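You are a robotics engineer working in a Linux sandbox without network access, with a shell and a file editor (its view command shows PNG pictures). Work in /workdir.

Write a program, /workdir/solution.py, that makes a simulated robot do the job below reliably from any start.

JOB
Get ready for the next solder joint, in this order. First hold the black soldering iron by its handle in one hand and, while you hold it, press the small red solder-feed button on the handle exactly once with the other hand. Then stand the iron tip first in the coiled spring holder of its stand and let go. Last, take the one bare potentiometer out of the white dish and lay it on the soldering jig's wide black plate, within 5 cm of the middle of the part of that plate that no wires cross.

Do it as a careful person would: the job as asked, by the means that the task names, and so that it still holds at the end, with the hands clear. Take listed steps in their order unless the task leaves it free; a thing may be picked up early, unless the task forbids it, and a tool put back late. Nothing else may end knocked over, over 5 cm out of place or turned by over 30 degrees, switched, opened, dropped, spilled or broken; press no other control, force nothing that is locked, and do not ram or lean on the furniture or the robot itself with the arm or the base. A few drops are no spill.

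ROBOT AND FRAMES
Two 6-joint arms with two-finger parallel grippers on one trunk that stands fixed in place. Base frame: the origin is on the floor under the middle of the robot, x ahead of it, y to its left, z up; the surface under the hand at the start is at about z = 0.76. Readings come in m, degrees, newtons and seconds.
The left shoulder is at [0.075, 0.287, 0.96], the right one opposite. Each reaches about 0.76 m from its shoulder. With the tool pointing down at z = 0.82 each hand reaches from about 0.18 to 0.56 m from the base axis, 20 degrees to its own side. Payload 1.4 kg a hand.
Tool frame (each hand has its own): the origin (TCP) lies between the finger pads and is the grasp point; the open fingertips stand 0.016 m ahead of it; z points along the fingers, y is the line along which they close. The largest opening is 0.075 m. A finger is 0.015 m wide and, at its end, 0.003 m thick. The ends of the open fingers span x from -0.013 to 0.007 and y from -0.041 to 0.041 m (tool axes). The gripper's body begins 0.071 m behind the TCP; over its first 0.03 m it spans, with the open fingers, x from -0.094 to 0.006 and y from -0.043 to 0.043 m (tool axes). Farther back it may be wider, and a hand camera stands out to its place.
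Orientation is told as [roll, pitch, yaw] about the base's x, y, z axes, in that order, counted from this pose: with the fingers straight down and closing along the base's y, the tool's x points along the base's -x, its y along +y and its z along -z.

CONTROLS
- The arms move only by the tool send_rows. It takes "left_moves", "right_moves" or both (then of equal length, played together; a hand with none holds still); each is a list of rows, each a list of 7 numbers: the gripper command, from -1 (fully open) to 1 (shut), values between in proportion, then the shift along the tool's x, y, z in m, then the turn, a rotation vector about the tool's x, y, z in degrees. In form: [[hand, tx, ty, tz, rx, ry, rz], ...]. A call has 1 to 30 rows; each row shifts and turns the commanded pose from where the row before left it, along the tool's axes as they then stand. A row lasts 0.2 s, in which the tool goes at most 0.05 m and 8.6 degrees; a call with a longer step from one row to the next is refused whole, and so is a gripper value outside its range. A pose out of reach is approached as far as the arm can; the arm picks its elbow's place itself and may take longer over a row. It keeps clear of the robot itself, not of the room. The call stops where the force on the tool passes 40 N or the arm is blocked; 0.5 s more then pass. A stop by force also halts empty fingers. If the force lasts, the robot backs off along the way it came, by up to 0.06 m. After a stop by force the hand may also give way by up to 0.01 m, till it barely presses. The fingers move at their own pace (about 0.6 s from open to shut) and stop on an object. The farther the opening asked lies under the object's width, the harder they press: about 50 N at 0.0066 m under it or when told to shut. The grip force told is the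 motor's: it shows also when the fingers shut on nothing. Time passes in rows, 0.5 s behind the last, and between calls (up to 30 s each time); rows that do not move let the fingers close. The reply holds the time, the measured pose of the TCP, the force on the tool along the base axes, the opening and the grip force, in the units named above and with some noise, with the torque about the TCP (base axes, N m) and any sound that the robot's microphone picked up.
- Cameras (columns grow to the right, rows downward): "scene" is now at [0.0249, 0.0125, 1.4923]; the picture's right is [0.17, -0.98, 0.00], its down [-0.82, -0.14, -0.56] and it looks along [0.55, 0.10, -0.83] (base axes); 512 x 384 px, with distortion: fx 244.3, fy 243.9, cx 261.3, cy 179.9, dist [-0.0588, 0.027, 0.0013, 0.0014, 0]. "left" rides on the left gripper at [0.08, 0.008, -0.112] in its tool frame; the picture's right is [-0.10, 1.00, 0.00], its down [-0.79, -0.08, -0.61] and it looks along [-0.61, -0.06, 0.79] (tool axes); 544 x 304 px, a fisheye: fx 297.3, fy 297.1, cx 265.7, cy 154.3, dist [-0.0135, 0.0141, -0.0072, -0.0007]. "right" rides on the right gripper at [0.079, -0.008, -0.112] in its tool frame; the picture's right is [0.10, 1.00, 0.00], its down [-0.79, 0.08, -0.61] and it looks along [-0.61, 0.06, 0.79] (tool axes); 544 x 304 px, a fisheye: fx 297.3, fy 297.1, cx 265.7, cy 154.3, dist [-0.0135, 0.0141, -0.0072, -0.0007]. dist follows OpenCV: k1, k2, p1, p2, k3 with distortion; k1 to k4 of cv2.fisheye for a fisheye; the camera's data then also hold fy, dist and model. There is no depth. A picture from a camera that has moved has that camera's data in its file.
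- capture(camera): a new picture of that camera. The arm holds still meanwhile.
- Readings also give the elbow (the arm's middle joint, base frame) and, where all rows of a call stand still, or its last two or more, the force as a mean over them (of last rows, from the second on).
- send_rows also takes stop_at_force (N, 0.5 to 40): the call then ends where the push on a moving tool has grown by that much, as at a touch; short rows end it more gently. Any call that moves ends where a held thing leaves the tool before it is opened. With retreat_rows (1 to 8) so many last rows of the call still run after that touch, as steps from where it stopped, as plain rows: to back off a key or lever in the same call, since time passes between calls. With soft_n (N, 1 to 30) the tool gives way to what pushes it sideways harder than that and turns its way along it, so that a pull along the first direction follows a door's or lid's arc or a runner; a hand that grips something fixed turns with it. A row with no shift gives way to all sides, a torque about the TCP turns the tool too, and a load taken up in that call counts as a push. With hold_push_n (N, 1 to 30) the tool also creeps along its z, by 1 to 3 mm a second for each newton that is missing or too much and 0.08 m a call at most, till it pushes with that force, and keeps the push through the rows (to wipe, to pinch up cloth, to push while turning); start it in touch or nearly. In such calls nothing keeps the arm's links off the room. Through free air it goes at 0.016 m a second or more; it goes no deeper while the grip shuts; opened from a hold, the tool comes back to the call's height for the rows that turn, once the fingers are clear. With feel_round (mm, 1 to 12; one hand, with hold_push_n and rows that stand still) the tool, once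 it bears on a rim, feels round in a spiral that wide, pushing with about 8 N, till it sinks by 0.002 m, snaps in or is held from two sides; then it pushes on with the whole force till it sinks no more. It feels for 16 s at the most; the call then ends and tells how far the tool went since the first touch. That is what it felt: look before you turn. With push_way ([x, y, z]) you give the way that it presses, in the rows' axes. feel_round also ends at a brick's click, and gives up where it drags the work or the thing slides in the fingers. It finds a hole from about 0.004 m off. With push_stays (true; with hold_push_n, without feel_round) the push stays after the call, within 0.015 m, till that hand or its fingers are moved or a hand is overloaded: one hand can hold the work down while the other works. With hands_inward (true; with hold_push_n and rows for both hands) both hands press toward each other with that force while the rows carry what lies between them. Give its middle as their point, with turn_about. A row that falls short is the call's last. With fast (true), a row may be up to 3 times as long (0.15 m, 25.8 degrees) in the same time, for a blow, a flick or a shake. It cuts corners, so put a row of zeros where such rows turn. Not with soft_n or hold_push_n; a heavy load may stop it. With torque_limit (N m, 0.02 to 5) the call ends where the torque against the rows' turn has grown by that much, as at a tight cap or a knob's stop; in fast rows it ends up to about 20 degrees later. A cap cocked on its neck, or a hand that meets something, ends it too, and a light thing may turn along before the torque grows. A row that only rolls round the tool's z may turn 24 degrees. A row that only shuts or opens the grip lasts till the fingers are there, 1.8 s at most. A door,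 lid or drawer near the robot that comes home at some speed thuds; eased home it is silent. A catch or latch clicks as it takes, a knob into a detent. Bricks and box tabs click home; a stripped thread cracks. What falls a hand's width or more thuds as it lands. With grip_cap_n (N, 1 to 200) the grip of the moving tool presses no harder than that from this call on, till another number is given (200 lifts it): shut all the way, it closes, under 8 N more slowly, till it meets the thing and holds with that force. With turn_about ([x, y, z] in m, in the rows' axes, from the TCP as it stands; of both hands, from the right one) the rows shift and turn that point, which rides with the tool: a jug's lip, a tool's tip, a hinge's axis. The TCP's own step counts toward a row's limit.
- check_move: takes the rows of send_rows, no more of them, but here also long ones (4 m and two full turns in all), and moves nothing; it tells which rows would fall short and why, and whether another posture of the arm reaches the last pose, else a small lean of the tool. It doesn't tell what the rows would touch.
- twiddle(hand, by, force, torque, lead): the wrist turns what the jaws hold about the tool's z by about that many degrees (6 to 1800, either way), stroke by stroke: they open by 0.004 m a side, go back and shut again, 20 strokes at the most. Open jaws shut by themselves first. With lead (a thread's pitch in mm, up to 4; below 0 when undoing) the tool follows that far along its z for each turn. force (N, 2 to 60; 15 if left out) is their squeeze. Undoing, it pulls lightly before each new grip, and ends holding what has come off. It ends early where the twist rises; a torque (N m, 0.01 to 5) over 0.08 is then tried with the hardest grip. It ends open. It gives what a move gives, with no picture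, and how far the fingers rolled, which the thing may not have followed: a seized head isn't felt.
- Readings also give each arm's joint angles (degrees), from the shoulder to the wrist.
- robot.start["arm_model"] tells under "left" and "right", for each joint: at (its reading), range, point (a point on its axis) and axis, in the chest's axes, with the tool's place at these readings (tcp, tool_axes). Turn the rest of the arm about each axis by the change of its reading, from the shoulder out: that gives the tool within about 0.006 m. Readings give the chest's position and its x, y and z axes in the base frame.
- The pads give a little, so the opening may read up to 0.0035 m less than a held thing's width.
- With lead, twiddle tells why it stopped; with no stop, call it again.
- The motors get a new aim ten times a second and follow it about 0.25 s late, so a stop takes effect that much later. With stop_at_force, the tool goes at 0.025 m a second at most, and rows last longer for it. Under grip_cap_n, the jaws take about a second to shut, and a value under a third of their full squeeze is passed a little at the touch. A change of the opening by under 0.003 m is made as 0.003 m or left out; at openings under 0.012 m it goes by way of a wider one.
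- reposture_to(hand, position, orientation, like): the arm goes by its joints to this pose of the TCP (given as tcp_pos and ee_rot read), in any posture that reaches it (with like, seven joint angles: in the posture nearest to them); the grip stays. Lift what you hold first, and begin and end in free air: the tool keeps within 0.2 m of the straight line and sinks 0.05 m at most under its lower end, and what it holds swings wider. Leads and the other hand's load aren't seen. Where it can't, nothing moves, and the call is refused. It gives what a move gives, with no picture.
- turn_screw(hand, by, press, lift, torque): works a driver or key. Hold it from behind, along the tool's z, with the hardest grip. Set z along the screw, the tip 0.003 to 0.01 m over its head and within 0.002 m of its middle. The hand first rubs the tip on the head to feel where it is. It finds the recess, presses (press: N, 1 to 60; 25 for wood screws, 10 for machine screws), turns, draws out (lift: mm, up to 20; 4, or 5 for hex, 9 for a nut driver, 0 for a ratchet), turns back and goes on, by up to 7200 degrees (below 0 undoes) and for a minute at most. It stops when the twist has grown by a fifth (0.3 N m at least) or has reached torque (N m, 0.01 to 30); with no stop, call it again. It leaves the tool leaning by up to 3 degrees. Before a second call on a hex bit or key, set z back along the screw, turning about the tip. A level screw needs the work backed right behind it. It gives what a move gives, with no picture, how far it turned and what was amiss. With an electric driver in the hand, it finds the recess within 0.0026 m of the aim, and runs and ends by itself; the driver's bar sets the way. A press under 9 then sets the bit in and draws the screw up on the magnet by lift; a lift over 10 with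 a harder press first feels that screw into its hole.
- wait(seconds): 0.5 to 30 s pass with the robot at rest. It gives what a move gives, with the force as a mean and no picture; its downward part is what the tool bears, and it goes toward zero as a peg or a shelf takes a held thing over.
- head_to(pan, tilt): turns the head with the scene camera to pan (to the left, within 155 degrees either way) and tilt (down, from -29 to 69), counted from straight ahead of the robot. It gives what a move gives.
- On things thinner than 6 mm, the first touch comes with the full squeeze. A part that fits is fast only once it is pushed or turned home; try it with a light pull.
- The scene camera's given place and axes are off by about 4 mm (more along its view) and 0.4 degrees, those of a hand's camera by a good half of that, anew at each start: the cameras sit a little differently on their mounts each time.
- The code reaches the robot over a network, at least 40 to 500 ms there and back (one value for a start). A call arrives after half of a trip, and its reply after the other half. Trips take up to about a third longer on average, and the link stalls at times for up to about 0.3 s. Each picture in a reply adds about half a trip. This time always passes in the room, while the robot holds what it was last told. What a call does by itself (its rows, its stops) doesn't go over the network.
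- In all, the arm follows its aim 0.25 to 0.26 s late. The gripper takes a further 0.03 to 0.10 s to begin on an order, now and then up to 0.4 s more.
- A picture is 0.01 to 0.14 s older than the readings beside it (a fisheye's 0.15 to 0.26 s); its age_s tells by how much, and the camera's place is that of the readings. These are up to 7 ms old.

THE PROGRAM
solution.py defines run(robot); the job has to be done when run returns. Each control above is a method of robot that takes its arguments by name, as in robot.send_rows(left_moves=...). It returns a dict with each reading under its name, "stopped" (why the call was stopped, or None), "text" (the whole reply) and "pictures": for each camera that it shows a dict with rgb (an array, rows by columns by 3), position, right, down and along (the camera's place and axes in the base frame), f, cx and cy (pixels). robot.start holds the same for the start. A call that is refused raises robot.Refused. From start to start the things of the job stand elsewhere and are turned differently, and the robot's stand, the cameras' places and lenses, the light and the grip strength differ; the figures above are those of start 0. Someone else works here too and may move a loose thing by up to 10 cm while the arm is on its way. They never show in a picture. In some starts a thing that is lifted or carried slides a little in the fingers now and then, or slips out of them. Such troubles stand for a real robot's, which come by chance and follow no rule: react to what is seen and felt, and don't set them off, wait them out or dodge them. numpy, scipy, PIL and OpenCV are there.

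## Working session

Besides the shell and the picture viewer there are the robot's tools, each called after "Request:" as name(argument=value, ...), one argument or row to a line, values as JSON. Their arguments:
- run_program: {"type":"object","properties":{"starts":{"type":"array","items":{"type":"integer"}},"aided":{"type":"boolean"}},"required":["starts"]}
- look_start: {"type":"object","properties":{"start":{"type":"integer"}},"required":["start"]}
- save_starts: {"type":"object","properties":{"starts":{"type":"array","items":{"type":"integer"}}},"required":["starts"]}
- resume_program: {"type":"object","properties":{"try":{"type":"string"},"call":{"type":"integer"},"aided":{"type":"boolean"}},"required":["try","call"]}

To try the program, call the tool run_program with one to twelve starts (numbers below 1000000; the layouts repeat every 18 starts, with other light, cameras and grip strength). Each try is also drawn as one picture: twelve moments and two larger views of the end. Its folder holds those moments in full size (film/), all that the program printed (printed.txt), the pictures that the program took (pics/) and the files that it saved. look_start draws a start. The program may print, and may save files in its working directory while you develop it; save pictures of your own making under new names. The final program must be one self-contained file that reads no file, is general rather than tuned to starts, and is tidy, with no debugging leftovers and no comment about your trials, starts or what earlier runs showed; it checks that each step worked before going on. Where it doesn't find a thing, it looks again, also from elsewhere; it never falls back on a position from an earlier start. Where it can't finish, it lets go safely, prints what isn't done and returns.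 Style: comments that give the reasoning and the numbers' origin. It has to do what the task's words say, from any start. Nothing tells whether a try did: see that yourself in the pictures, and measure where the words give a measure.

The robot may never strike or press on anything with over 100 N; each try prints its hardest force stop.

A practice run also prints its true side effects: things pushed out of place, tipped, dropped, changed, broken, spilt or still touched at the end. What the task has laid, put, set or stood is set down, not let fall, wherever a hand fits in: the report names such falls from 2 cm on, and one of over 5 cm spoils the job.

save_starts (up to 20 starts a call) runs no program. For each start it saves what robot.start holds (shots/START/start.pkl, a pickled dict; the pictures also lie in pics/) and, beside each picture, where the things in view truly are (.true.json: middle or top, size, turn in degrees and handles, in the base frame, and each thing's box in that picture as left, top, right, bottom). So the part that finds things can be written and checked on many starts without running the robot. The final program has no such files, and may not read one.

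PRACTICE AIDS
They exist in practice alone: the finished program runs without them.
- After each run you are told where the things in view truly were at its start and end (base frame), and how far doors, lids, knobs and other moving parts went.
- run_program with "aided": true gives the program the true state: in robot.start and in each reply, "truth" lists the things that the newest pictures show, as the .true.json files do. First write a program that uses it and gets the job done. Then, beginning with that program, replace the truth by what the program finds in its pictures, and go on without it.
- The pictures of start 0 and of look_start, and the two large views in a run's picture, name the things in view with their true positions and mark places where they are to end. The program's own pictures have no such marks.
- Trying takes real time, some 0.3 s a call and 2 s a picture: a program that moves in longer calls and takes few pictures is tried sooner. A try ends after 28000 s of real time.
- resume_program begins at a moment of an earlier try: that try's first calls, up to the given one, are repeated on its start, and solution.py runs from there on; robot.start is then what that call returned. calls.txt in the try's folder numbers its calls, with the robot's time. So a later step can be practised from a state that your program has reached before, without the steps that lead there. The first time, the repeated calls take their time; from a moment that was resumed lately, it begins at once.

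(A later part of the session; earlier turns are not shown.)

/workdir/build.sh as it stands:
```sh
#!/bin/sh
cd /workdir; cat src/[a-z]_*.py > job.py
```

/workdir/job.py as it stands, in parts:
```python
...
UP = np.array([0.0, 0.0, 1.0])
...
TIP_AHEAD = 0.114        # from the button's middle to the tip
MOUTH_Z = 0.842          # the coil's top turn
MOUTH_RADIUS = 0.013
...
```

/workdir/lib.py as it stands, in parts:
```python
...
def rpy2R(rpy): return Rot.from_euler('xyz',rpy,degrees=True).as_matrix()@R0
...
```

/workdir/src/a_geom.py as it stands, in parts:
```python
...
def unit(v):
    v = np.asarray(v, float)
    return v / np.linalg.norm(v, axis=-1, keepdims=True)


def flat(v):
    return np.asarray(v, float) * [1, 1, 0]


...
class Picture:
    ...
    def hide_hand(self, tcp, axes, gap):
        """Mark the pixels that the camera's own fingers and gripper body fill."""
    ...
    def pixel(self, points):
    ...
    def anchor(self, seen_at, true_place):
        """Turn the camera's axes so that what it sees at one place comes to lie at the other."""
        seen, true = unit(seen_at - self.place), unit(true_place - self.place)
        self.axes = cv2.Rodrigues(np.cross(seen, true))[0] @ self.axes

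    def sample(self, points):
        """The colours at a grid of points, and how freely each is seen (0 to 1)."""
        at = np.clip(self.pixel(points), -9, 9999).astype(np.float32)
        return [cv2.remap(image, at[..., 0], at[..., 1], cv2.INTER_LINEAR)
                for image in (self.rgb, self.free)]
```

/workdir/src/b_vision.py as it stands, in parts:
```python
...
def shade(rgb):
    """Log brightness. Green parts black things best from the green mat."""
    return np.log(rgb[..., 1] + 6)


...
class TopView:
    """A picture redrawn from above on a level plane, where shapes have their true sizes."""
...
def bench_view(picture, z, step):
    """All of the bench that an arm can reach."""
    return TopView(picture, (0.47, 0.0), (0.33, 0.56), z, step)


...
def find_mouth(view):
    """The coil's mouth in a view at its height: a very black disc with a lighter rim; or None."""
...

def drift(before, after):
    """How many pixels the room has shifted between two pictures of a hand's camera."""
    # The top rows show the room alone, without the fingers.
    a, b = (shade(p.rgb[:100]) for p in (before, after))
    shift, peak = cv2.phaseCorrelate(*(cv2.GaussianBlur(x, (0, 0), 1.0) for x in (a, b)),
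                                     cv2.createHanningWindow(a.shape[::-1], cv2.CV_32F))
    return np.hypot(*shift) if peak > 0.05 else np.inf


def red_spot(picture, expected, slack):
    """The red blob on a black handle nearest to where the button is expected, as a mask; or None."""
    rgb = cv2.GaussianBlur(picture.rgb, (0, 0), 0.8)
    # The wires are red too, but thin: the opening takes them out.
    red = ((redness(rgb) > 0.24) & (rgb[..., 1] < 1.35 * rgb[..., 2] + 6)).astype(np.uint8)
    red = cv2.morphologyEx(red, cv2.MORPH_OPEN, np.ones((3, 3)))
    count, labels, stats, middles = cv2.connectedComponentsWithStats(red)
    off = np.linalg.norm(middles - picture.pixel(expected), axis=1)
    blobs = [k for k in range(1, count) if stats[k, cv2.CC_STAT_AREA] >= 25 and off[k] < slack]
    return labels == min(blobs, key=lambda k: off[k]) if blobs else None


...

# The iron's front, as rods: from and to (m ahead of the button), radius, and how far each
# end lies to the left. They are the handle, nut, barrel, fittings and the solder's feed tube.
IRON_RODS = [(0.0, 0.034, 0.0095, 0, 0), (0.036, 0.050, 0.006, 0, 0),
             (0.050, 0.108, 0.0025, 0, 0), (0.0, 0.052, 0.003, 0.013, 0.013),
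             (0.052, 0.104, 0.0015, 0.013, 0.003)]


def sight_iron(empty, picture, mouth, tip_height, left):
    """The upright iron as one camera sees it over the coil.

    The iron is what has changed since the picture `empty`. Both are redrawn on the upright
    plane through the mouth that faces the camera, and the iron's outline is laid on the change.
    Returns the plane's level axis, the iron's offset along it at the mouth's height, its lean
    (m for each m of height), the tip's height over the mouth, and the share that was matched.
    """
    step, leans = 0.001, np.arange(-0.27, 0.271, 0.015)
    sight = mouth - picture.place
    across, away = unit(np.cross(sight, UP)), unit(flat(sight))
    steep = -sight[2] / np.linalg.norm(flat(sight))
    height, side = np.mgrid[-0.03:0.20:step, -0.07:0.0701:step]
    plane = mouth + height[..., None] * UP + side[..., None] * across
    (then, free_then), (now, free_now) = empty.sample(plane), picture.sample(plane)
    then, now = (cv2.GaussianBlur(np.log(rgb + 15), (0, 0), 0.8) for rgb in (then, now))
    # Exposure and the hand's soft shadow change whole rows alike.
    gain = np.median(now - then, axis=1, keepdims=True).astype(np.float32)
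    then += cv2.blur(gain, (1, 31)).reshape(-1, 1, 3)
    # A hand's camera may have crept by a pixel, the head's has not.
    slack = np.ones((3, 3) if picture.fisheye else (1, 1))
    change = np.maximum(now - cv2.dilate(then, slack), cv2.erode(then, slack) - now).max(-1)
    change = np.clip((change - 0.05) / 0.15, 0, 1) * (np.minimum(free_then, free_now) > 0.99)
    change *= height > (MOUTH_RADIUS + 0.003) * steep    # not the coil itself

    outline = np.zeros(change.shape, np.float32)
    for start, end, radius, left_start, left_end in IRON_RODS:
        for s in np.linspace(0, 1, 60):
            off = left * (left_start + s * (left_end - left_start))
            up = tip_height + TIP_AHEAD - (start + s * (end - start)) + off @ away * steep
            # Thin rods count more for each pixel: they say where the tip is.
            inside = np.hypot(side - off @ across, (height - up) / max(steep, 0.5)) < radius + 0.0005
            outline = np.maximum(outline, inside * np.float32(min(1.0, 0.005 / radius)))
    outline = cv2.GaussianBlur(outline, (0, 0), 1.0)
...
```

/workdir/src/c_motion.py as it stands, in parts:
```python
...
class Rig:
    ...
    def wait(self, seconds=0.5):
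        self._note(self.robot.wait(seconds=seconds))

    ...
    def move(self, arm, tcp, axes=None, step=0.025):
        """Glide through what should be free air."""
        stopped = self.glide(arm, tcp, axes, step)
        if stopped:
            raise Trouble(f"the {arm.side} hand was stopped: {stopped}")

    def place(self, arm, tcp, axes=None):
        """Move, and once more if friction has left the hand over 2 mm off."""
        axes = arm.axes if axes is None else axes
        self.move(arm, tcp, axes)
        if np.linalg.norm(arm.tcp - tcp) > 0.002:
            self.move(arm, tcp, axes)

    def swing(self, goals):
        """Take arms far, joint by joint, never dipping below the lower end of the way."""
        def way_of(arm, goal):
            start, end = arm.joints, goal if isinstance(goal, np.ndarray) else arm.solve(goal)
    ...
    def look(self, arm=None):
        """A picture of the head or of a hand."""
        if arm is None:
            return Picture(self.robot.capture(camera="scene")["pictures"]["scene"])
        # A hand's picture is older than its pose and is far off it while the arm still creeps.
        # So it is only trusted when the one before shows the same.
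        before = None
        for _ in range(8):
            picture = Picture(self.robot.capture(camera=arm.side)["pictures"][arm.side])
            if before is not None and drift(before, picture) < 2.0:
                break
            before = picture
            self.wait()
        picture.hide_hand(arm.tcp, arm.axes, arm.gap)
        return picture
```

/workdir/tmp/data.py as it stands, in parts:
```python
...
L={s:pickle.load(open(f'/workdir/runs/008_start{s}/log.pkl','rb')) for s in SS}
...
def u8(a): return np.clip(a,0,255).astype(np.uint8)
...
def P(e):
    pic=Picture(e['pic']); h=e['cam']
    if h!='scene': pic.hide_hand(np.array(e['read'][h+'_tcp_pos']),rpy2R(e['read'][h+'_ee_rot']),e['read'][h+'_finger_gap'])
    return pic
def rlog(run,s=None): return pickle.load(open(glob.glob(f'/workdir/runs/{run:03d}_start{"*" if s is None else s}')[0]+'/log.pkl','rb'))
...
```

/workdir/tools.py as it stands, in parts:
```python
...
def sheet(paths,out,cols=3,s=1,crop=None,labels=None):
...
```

View /workdir/tmp/a.png

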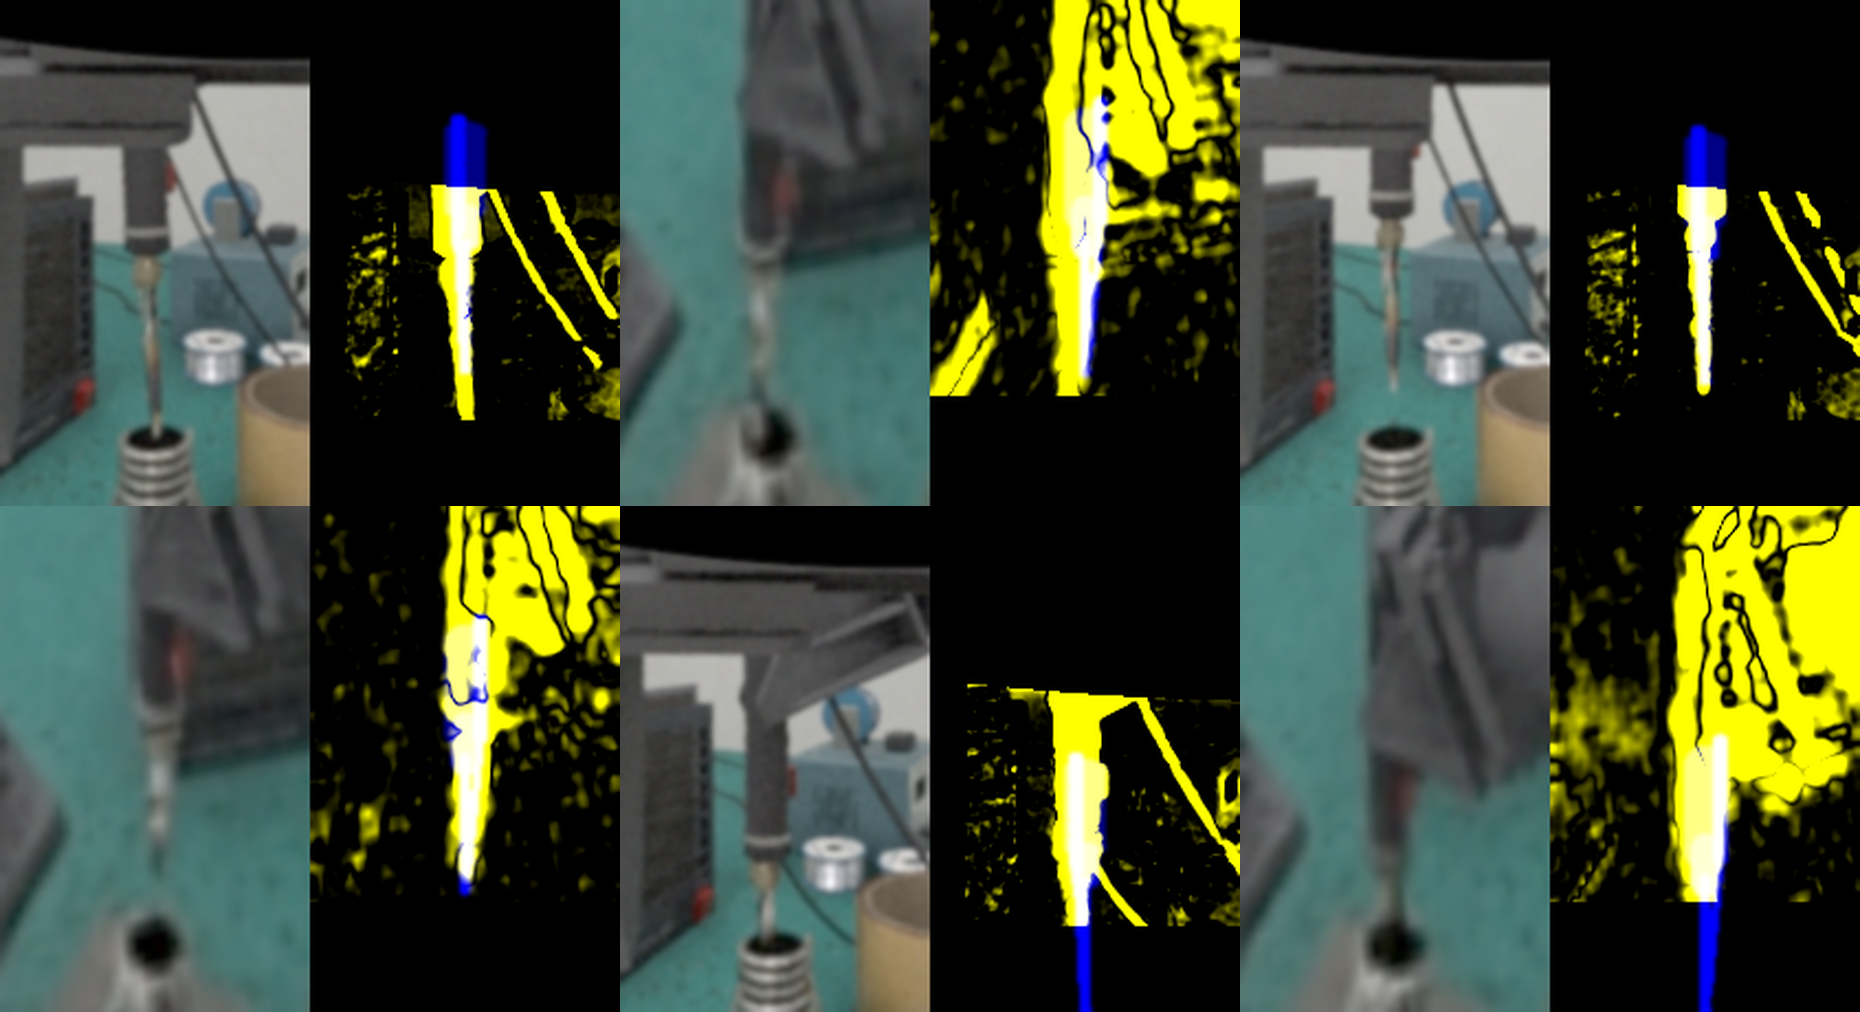

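```bash
cd /workdir; python3 - <<'E'
s=open('src/b_vision.py').read()
a=s.index("# The iron's front, as rods")
s=s[:a]+'''# The iron's front, as rods: from and to (m ahead of the button), radius, and how far each
# end lies to the left. They are the handle, nut, barrel, tip, hose and the solder's feed tube.
IRON_RODS = [(-0.01, 0.036, 0.0095, 0, 0), (0.036, 0.050, 0.006, 0, 0),
             (0.050, 0.100, 0.0027, 0, 0), (0.100, 0.113, 0.001, 0, 0),
             (-0.01, 0.052, 0.003, 0.013, 0.013), (0.052, 0.104, 0.0015, 0.013, 0.003)]


def what_changed(empty, picture, plane):
    """On a grid of points: 1 where something has come into view, -1 where not, 0 if unknown."""
    (then, free), (now, _) = empty.sample(plane), picture.sample(plane)
    then, now = (cv2.GaussianBlur(np.log(rgb + 15), (0, 0), 0.8) for rgb in (then, now))
    # Exposure and the hand's soft shadow change whole rows alike.
    gain = np.median(now - then, axis=1, keepdims=True).astype(np.float32)
    then += cv2.blur(gain, (1, 61)).reshape(-1, 1, 3)
    # A hand's camera may have crept by a pixel, the head's has not.
    slack = np.ones((3, 3) if picture.fisheye else (1, 1))
    change = np.maximum(now - cv2.dilate(then, slack), cv2.erode(then, slack) - now).max(-1)
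    change = np.clip((change - 0.14) / 0.08, -1, 1)    # grain stays under 0.08
    # Before black things the black handle changes nothing.
    black = then.max(-1) < np.log(np.percentile(empty.rgb, 95) / 5 + 15)
    return np.where(black & (change < 0), 0.2 * change, change) * (free > 0.99)


def sight_iron(empty, picture, mouth, tip_height, reach, left):
    """The upright iron as one camera sees it over the coil.

    The iron is what has changed since the picture `empty`. Both are redrawn on the upright
    plane through the mouth that faces the camera, and the iron's outline is laid on the change,
    with its tip within `reach` of `tip_height`. Returns the plane's level axis, the iron's offset
    along it at the mouth's height, its lean (m for each m of height), the tip's height over the
    mouth, and how well it matched (1 at best, 0 with no iron).
    """
    step, leans = 0.001, np.arange(-0.36, 0.361, 0.015)
    sight = mouth - picture.place
    across, away = unit(np.cross(sight, UP)), unit(flat(sight))
    steep = -sight[2] / np.linalg.norm(flat(sight))
    # The outline reaches from 0.012 under the tip to where the holding fingers come into view.
    up, side = np.mgrid[-0.012:0.13 - 0.025 * steep:step, -0.03:0.0301:step]
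    rods = np.full(up.shape, np.inf)
    for start, end, radius, left_start, left_end in IRON_RODS:
        for s in np.linspace(0, 1, 50):
            off = left * (left_start + s * (left_end - left_start))
            height = TIP_AHEAD - (start + s * (end - start)) + off @ away * steep
            rods = np.minimum(rods, np.hypot(side - off @ across, (up - height) / steep) - radius)
    # Blur widens the change by about a pixel. A band round the outline has to be unchanged.
    edge = 1.1 * np.linalg.norm(sight) / picture.focal[0]
    outline = np.float32(np.clip((edge - rods) / 0.001, -1, 1) * (rods < edge + 0.006))

    height, side = np.mgrid[tip_height - reach - 0.012:tip_height + reach + 0.13:step,
                            -0.12:0.1201:step]
    change = what_changed(empty, picture, mouth + height[..., None] * UP + side[..., None] * across)
    change = np.float32(change * (height > (MOUTH_RADIUS + 0.003) * steep))    # not the coil
    scores = []
    for lean in leans:
        shear = np.float32([[1, -lean, -lean * height[0, 0] / step - 40], [0, 1, 0]])
        upright = cv2.warpAffine(change, shear, (161, len(change)))
        agreed, known = (cv2.matchTemplate(a, b, cv2.TM_CCORR)[:int(2 * reach / step)]
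                         for a, b in ((upright, outline), (abs(upright), abs(outline))))
        scores.append(agreed / (known + 0.05 * abs(outline).sum()))
    scores = np.array(scores)
    top = np.clip(scores - scores.max() + 0.03, 0, None)
    lean, rise, offset = (np.average(grid, weights=top) for grid in np.indices(scores.shape))
    sight_iron.debug = (change, outline, height, scores)
    return (across, offset * step - 0.05, np.interp(lean, np.arange(len(leans)), leans),
            tip_height - reach + rise * step, scores.max())
'''
s=s.replace('''    """How many pixels the room has shifted between two pictures of a hand's camera."""''','''    """By which pixels the room has shifted between two pictures of a hand's camera."""''')
s=s.replace("return np.hypot(*shift) if peak > 0.05 else np.inf","return np.array(shift) if peak > 0.05 else np.full(2, np.inf)")
open('src/b_vision.py','w').write(s)
s=open('src/c_motion.py').read()
s=s.replace("drift(before, picture) < 2.0","np.hypot(*drift(before, picture)) < 2.0")
s=s.replace('''        """Move, and once more if friction has left the hand over 2 mm off."""
        axes = arm.axes if axes is None else axes
        self.move(arm, tcp, axes)
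        if np.linalg.norm(arm.tcp - tcp) > 0.002:
            self.move(arm, tcp, axes)
''','''        """Move, and once more if friction has left the hand over 2 mm off.

        The soft wrist overshoots quick steps by 0.005 and more, so these are slow.
        """
        axes = arm.axes if axes is None else axes
        self.move(arm, tcp, axes, 0.008)
        if np.linalg.norm(arm.tcp - tcp) > 0.002:
            self.move(arm, tcp, axes, 0.004)
''')
open('src/c_motion.py','w').write(s)
E
./build.sh; cd tmp; cat > t14.py <<'E'
from data import *
import copy,time
M=rlog(11)
mouth=find_mouth(bench_view(P(M[21]),MOUTH_Z,0.002)); print(mouth)
def vm(e):
    p=P(e); s=find_mouth(TopView(p,mouth,0.09,MOUTH_Z,0.001)); p.anchor(s,mouth); return p
def again(empty,e):
    p=P(e); q=copy.copy(empty); q.rgb=p.rgb
    if p.fisheye: d=drift(empty,p); q.centre=q.centre+d
    return q
def truth(e):
    T={t['name']:t for t in reversed(e['truth'])}
    i,u=T['soldering iron'],T['solder feed button']; n=-unit(u['axis']); B=np.array(u['centre'])-0.011*n; t=B-np.array(i['handles'][0]); t=unit(t-n*(t@n))
    Mo=np.array(T['spring holder']['top'])+[0.002,0.001,0.065]; tip=B+0.114*t
    return (B+t*(Mo[2]-B[2])/t[2])-Mo, flat(t/t[2]), tip[2]-Mo[2]
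ims=[]
for j,(l,s,h) in enumerate(((26,27,0.025),(29,30,0.02),(32,33,0.04),(38,39,0.02),(41,42,-0.035),(44,None,-0.06))):
    for e0,k in ((M[23],l),(M[24],s)):
        if k is None: continue
        e=M[k]; A=rpy2R(e['read']['right_ee_rot']); E=vm(e0); t0=time.time()
        ac,off,lean,hh,m=sight_iron(E,again(E,e),mouth,h,0.035,-A[:,1])
        try: to,tl,th=truth(M[s or l]); 
        except KeyError: to=tl=np.zeros(3); th=0
        sight=mouth-E.place; ap=th-(to+tl*(th+0.07))@flat(sight)/(flat(sight)@flat(sight))*sight[2]
        print(k,e['cam'],f'off {off*1000:.1f}/{to@ac*1000:.1f} lean {np.degrees(lean):.1f}/{np.degrees(tl@ac):.1f} h {hh*1000:.1f}/{ap*1000:.1f} m {m:.2f} t {time.time()-t0:.2f}')
        change,outline,height,sc=sight_iron.debug
        O=np.zeros(change.shape,np.float32); r=(hh-0.012-height[0,0])*1000
        Mx=np.float32([[1,lean,90+off*1000+lean*(hh-0.012)*1000],[0,1,r]]); O=cv2.warpAffine(outline,Mx,change.shape[::-1])
        ims.append(u8(np.stack([127+change*127]*2+[127+O*127],-1))[::-1,50:-50].copy())
sheet(ims,'a.png',6,2)
E
python3 t14.py
```

```text
[ 0.565 -0.11   0.842]
26 left off 0.9/3.5 lean -2.8/-1.7 h 5.7/6.1 m 0.90 t 0.10
27 scene off -5.6/-4.6 lean 1.1/1.8 h 4.5/4.1 m 0.88 t 0.09
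29 left off -0.3/1.8 lean -0.8/0.2 h 23.7/25.4 m 0.89 t 0.10
30 scene off -2.2/1.4 lean 3.2/1.1 h 33.8/24.1 m 0.86 t 0.09
32 left off -0.7/1.5 lean -0.2/1.1 h 47.3/50.2 m 0.85 t 0.09
33 scene off 5.0/9.3 lean 0.0/-2.0 h 53.2/47.9 m 0.82 t 0.09
38 left off -0.3/0.7 lean -1.1/0.7 h 38.3/36.6 m 0.84 t 0.10
39 scene off -5.2/-1.1 lean -0.1/-1.3 h 36.3/33.1 m 0.90 t 0.10
41 left off -3.6/-0.5 lean 0.7/0.7 h -40.6/-36.0 m 0.85 t 0.09
42 scene off -5.3/-0.3 lean 3.9/0.3 h -24.1/-35.9 m 0.87 t 0.11
44 left off -8.0/-2.0 lean -6.9/-14.3 h -80.2/-68.1 m 0.78 t 0.09
```

View /workdir/tmp/a.png

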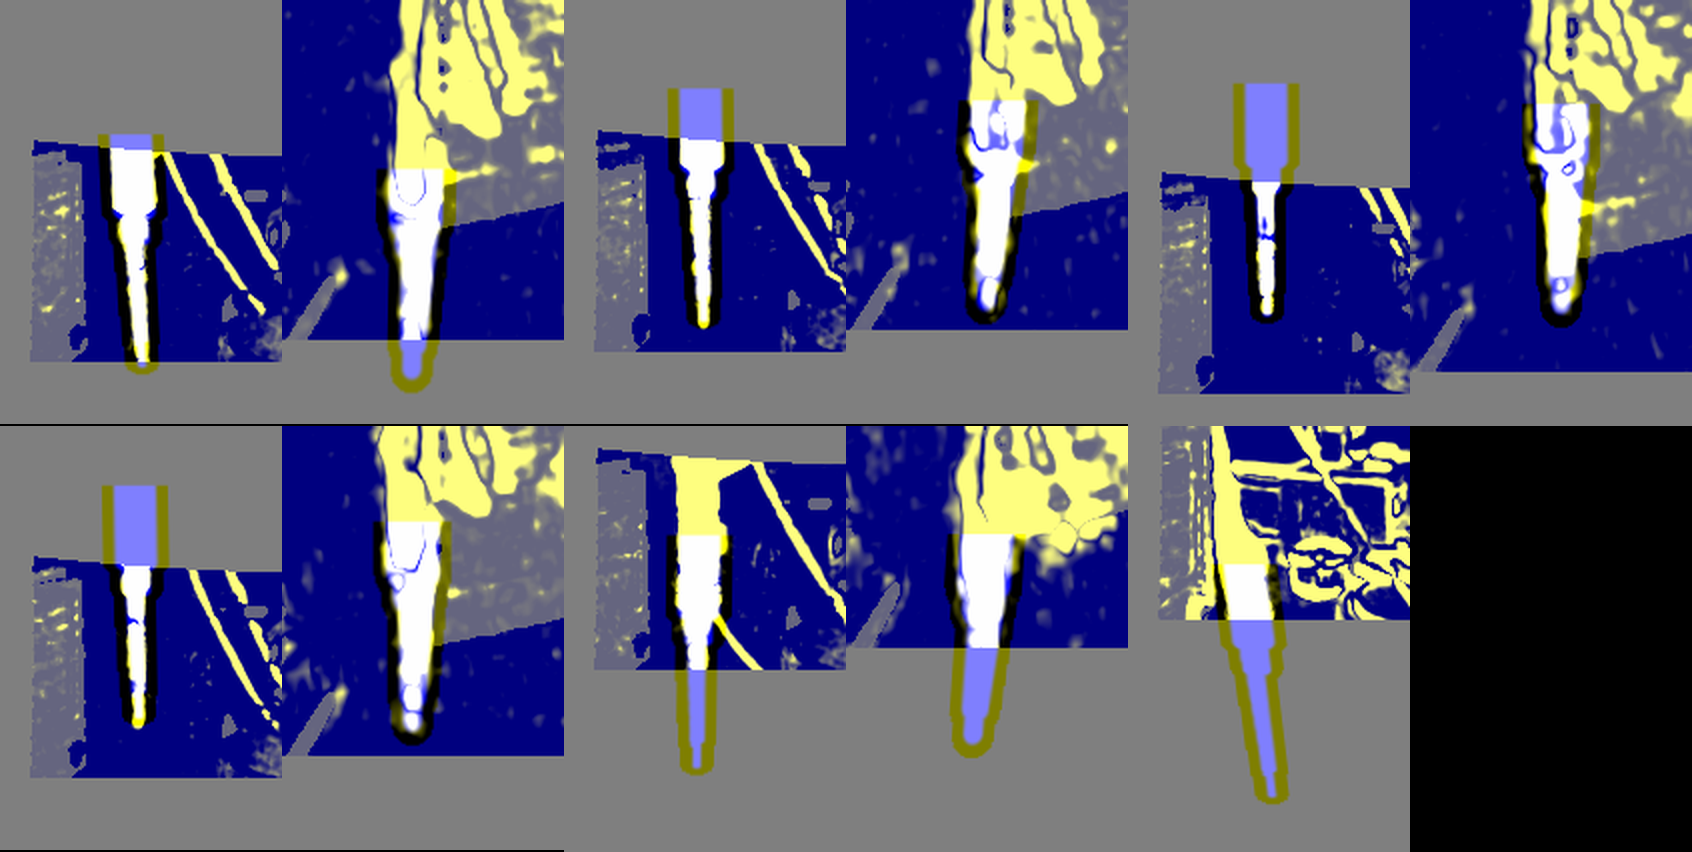

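```bash
cd /workdir; python3 - <<'E'
s=open('src/b_vision.py').read()
a=s.index("def drift("); b=s.index("def red_spot(")
s=s[:a]+'''def flow(before, after):
    """By which pixels the room's corners have shifted between two pictures of a hand's camera."""
    # Local contrast alone is compared, since the exposure may have changed.
    a, b = (np.uint8(np.clip(128 + 150 * (cv2.GaussianBlur(x, (0, 0), 1.2)
                                          - cv2.GaussianBlur(x, (0, 0), 8)), 0, 255))
            for x in (shade(before.rgb + 15), shade(after.rgb + 15)))
    room = cv2.erode(np.uint8(before.free), np.ones((21, 21)))
    corners = cv2.goodFeaturesToTrack(a, 60, 0.02, 15, mask=room, blockSize=7)
    if corners is None:
        return np.zeros((1, 2))
    return (cv2.calcOpticalFlowPyrLK(a, b, corners, None)[0] - corners)[:, 0]


'''+s[b:]
s=s.replace("def sight_iron(empty, picture, mouth, tip_height, reach, left):","def sight_iron(empty, picture, mouth, tip_height, reach, left, length):")
s=s.replace('''    # The outline reaches from 0.012 under the tip to where the holding fingers come into view.
    up, side = np.mgrid[-0.012:0.13 - 0.025 * steep:step, -0.03:0.0301:step]''','''    # Seen from above, the holding fingers hide more of the iron's length.
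    up, side = np.mgrid[-0.012:length - 0.025 * steep:step, -0.03:0.0301:step]''')
s=s.replace("tip_height + reach + 0.13:step","tip_height + reach + length:step")
s=s.replace("(-0.01, 0.036, 0.0095, 0, 0)","(-0.08, 0.036, 0.0095, 0, 0)").replace("(-0.01, 0.052, 0.003, 0.013, 0.013)","(-0.08, 0.052, 0.003, 0.013, 0.013)").replace("np.linspace(0, 1, 50)","np.linspace(0, 1, 80)")
open('src/b_vision.py','w').write(s)

s=open('src/c_motion.py').read()
s=s.replace('''            if before is not None and np.hypot(*drift(before, picture)) < 2.0:
                break
            before = picture
            self.wait()
        picture.hide_hand(arm.tcp, arm.axes, arm.gap)
''','''            picture.hide_hand(arm.tcp, arm.axes, arm.gap)
            if before is not None and np.median(np.hypot(*flow(before, picture).T)) < 2.0:
                break
            before = picture
            self.wait()
''')
open('src/c_motion.py','w').write(s)
E
./build.sh; cd tmp; cat > t15.py <<'E'
from data import *
import time
def ph(a,b):
    a, b = (shade(p.rgb[:100]) for p in (a, b))
    return cv2.phaseCorrelate(*(cv2.GaussianBlur(x, (0, 0), 1.0) for x in (a, b)),cv2.createHanningWindow(a.shape[::-1], cv2.CV_32F))
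for run in (11,15):
  M=rlog(run)
  for i in range(len(M)-1):
    if M[i]['cam']==M[i+1]['cam']!='scene':
        t=time.time(); f=flow(P(M[i]),P(M[i+1])); print(run,i,M[i]['cam'],len(f),np.median(f,0),round(float(np.median(np.hypot(*f.T))),2),np.array(ph(P(M[i]),P(M[i+1]))[0]).round(2))
M=rlog(11); print([np.median(flow(P(M[23]),P(M[k])),0) for k in (26,35,41,44)])
for s in (1,3,4): f=flow(P(L[s][2]),P(L[s][4])); print(len(f),np.median(np.hypot(*f.T)))
E
python3 t15.py
```

```text
11 1 right 60 [0.164 0.082] 0.24 [ 0.1  -0.02]
11 2 right 60 [ -8.18  -10.131] 36.66 [-25.45   0.43]
11 3 right 60 [-0.076 -0.176] 0.25 [-0.05 -0.15]
11 4 right 60 [ -1.17  -12.689] 42.31 [ -6.48 -21.99]
11 5 right 37 [0.067 0.059] 0.31 [ 0.08 -0.01]
11 6 right 35 [10.288 -2.969] 19.3 [ 9.11 -0.55]
11 7 right 56 [ 0.015 -0.034] 0.11 [-0.05 -0.08]
11 9 left 60 [ 0.126 -0.002] 0.16 [ 0.07 -0.07]
11 10 left 60 [ 4.872 14.821] 23.53 [6.5  0.75]
11 11 left 60 [-0.197  0.265] 0.38 [-0.24  0.31]
11 13 right 60 [-0.001 -0.039] 0.13 [-0.09 -0.08]
11 15 left 60 [-0.119  0.157] 0.24 [-0.2   0.17]
11 17 right 60 [-0.035 -0.02 ] 0.12 [-0.05 -0.07]
11 18 right 60 [ 0.925 -1.59 ] 1.91 [ 0.65 -1.32]
11 19 right 60 [-0.04  -0.008] 0.13 [-0.   -0.01]
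11 22 left 48 [-0.003 -0.03 ] 0.09 [-0.02 -0.06]
11 25 left 51 [ 0.015 -0.021] 0.07 [ 0.04 -0.06]
11 28 left 55 [ 0.003 -0.002] 0.08 [-0.05 -0.  ]
11 31 left 52 [ 0.013 -0.003] 0.07 [0.03 0.01]
11 34 left 53 [ 0.    -0.021] 0.07 [0.05 0.03]
11 37 left 51 [-0.003  0.002] 0.07 [0.05 0.02]
11 40 left 57 [-0.006 -0.014] 0.1 [ 0.05 -0.02]
11 43 left 56 [-0.024 -0.049] 0.11 [ 0.03 -0.08]
15 1 right 60 [0.135 0.104] 0.22 [0.07 0.01]
15 2 right 60 [ -9.721 -12.406] 33.85 [-18.19  11.05]
15 3 right 60 [-0.048 -0.157] 0.22 [-0.18 -0.21]
15 4 right 60 [-1.422 -4.34 ] 33.6 [-0.75 -9.12]
15 5 right 32 [-0.06  -0.026] 0.16 [-0.13 -0.02]
15 6 right 32 [ 8.24  -3.105] 38.46 [ 7.26 -0.49]
15 7 right 45 [ 0.01  -0.061] 0.12 [-0.01 -0.08]
15 9 left 60 [-0.036  0.134] 0.17 [-0.09  0.05]
15 10 left 60 [1.648 7.637] 23.76 [-0.82  4.5 ]
15 11 left 60 [-0.026  0.121] 0.15 [-0.09  0.02]
15 13 right 49 [-0.003 -0.066] 0.13 [ 0.01 -0.06]
15 15 left 60 [-0.09   0.178] 0.24 [-0.17 -0.03]
15 17 right 47 [ 0.019 -0.018] 0.12 [ 0.01 -0.06]
15 18 right 49 [-2.067 -4.001] 5.51 [0.18 0.77]
15 19 right 51 [-1.725 -0.794] 2.08 [-0.32 -1.  ]
15 20 right 56 [ 3.889 -1.634] 4.99 [-0.15  0.25]
15 21 right 54 [-1.532  1.88 ] 3.18 [-0.7   0.14]
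15 22 right 60 [-2.624 -2.266] 5.52 [-3.14 -1.93]
15 23 right 53 [0.861 0.094] 1.9 [ 1.36 -0.03]
15 24 right 54 [-0.012  1.065] 1.44 [0.05 0.48]
15 25 right 52 [-0.236  0.259] 0.82 [-0.5   0.26]
15 26 right 55 [ 0.81  -0.646] 1.45 [ 0.9  -0.37]
[array([ 0.083, -0.18 ], dtype=float32), array([ 0.137, -0.207], dtype=float32), array([ 0.185, -0.096], dtype=float32), array([0.065, 0.147], dtype=float32)]
33 35.696667
35 43.02957
36 33.48166
```

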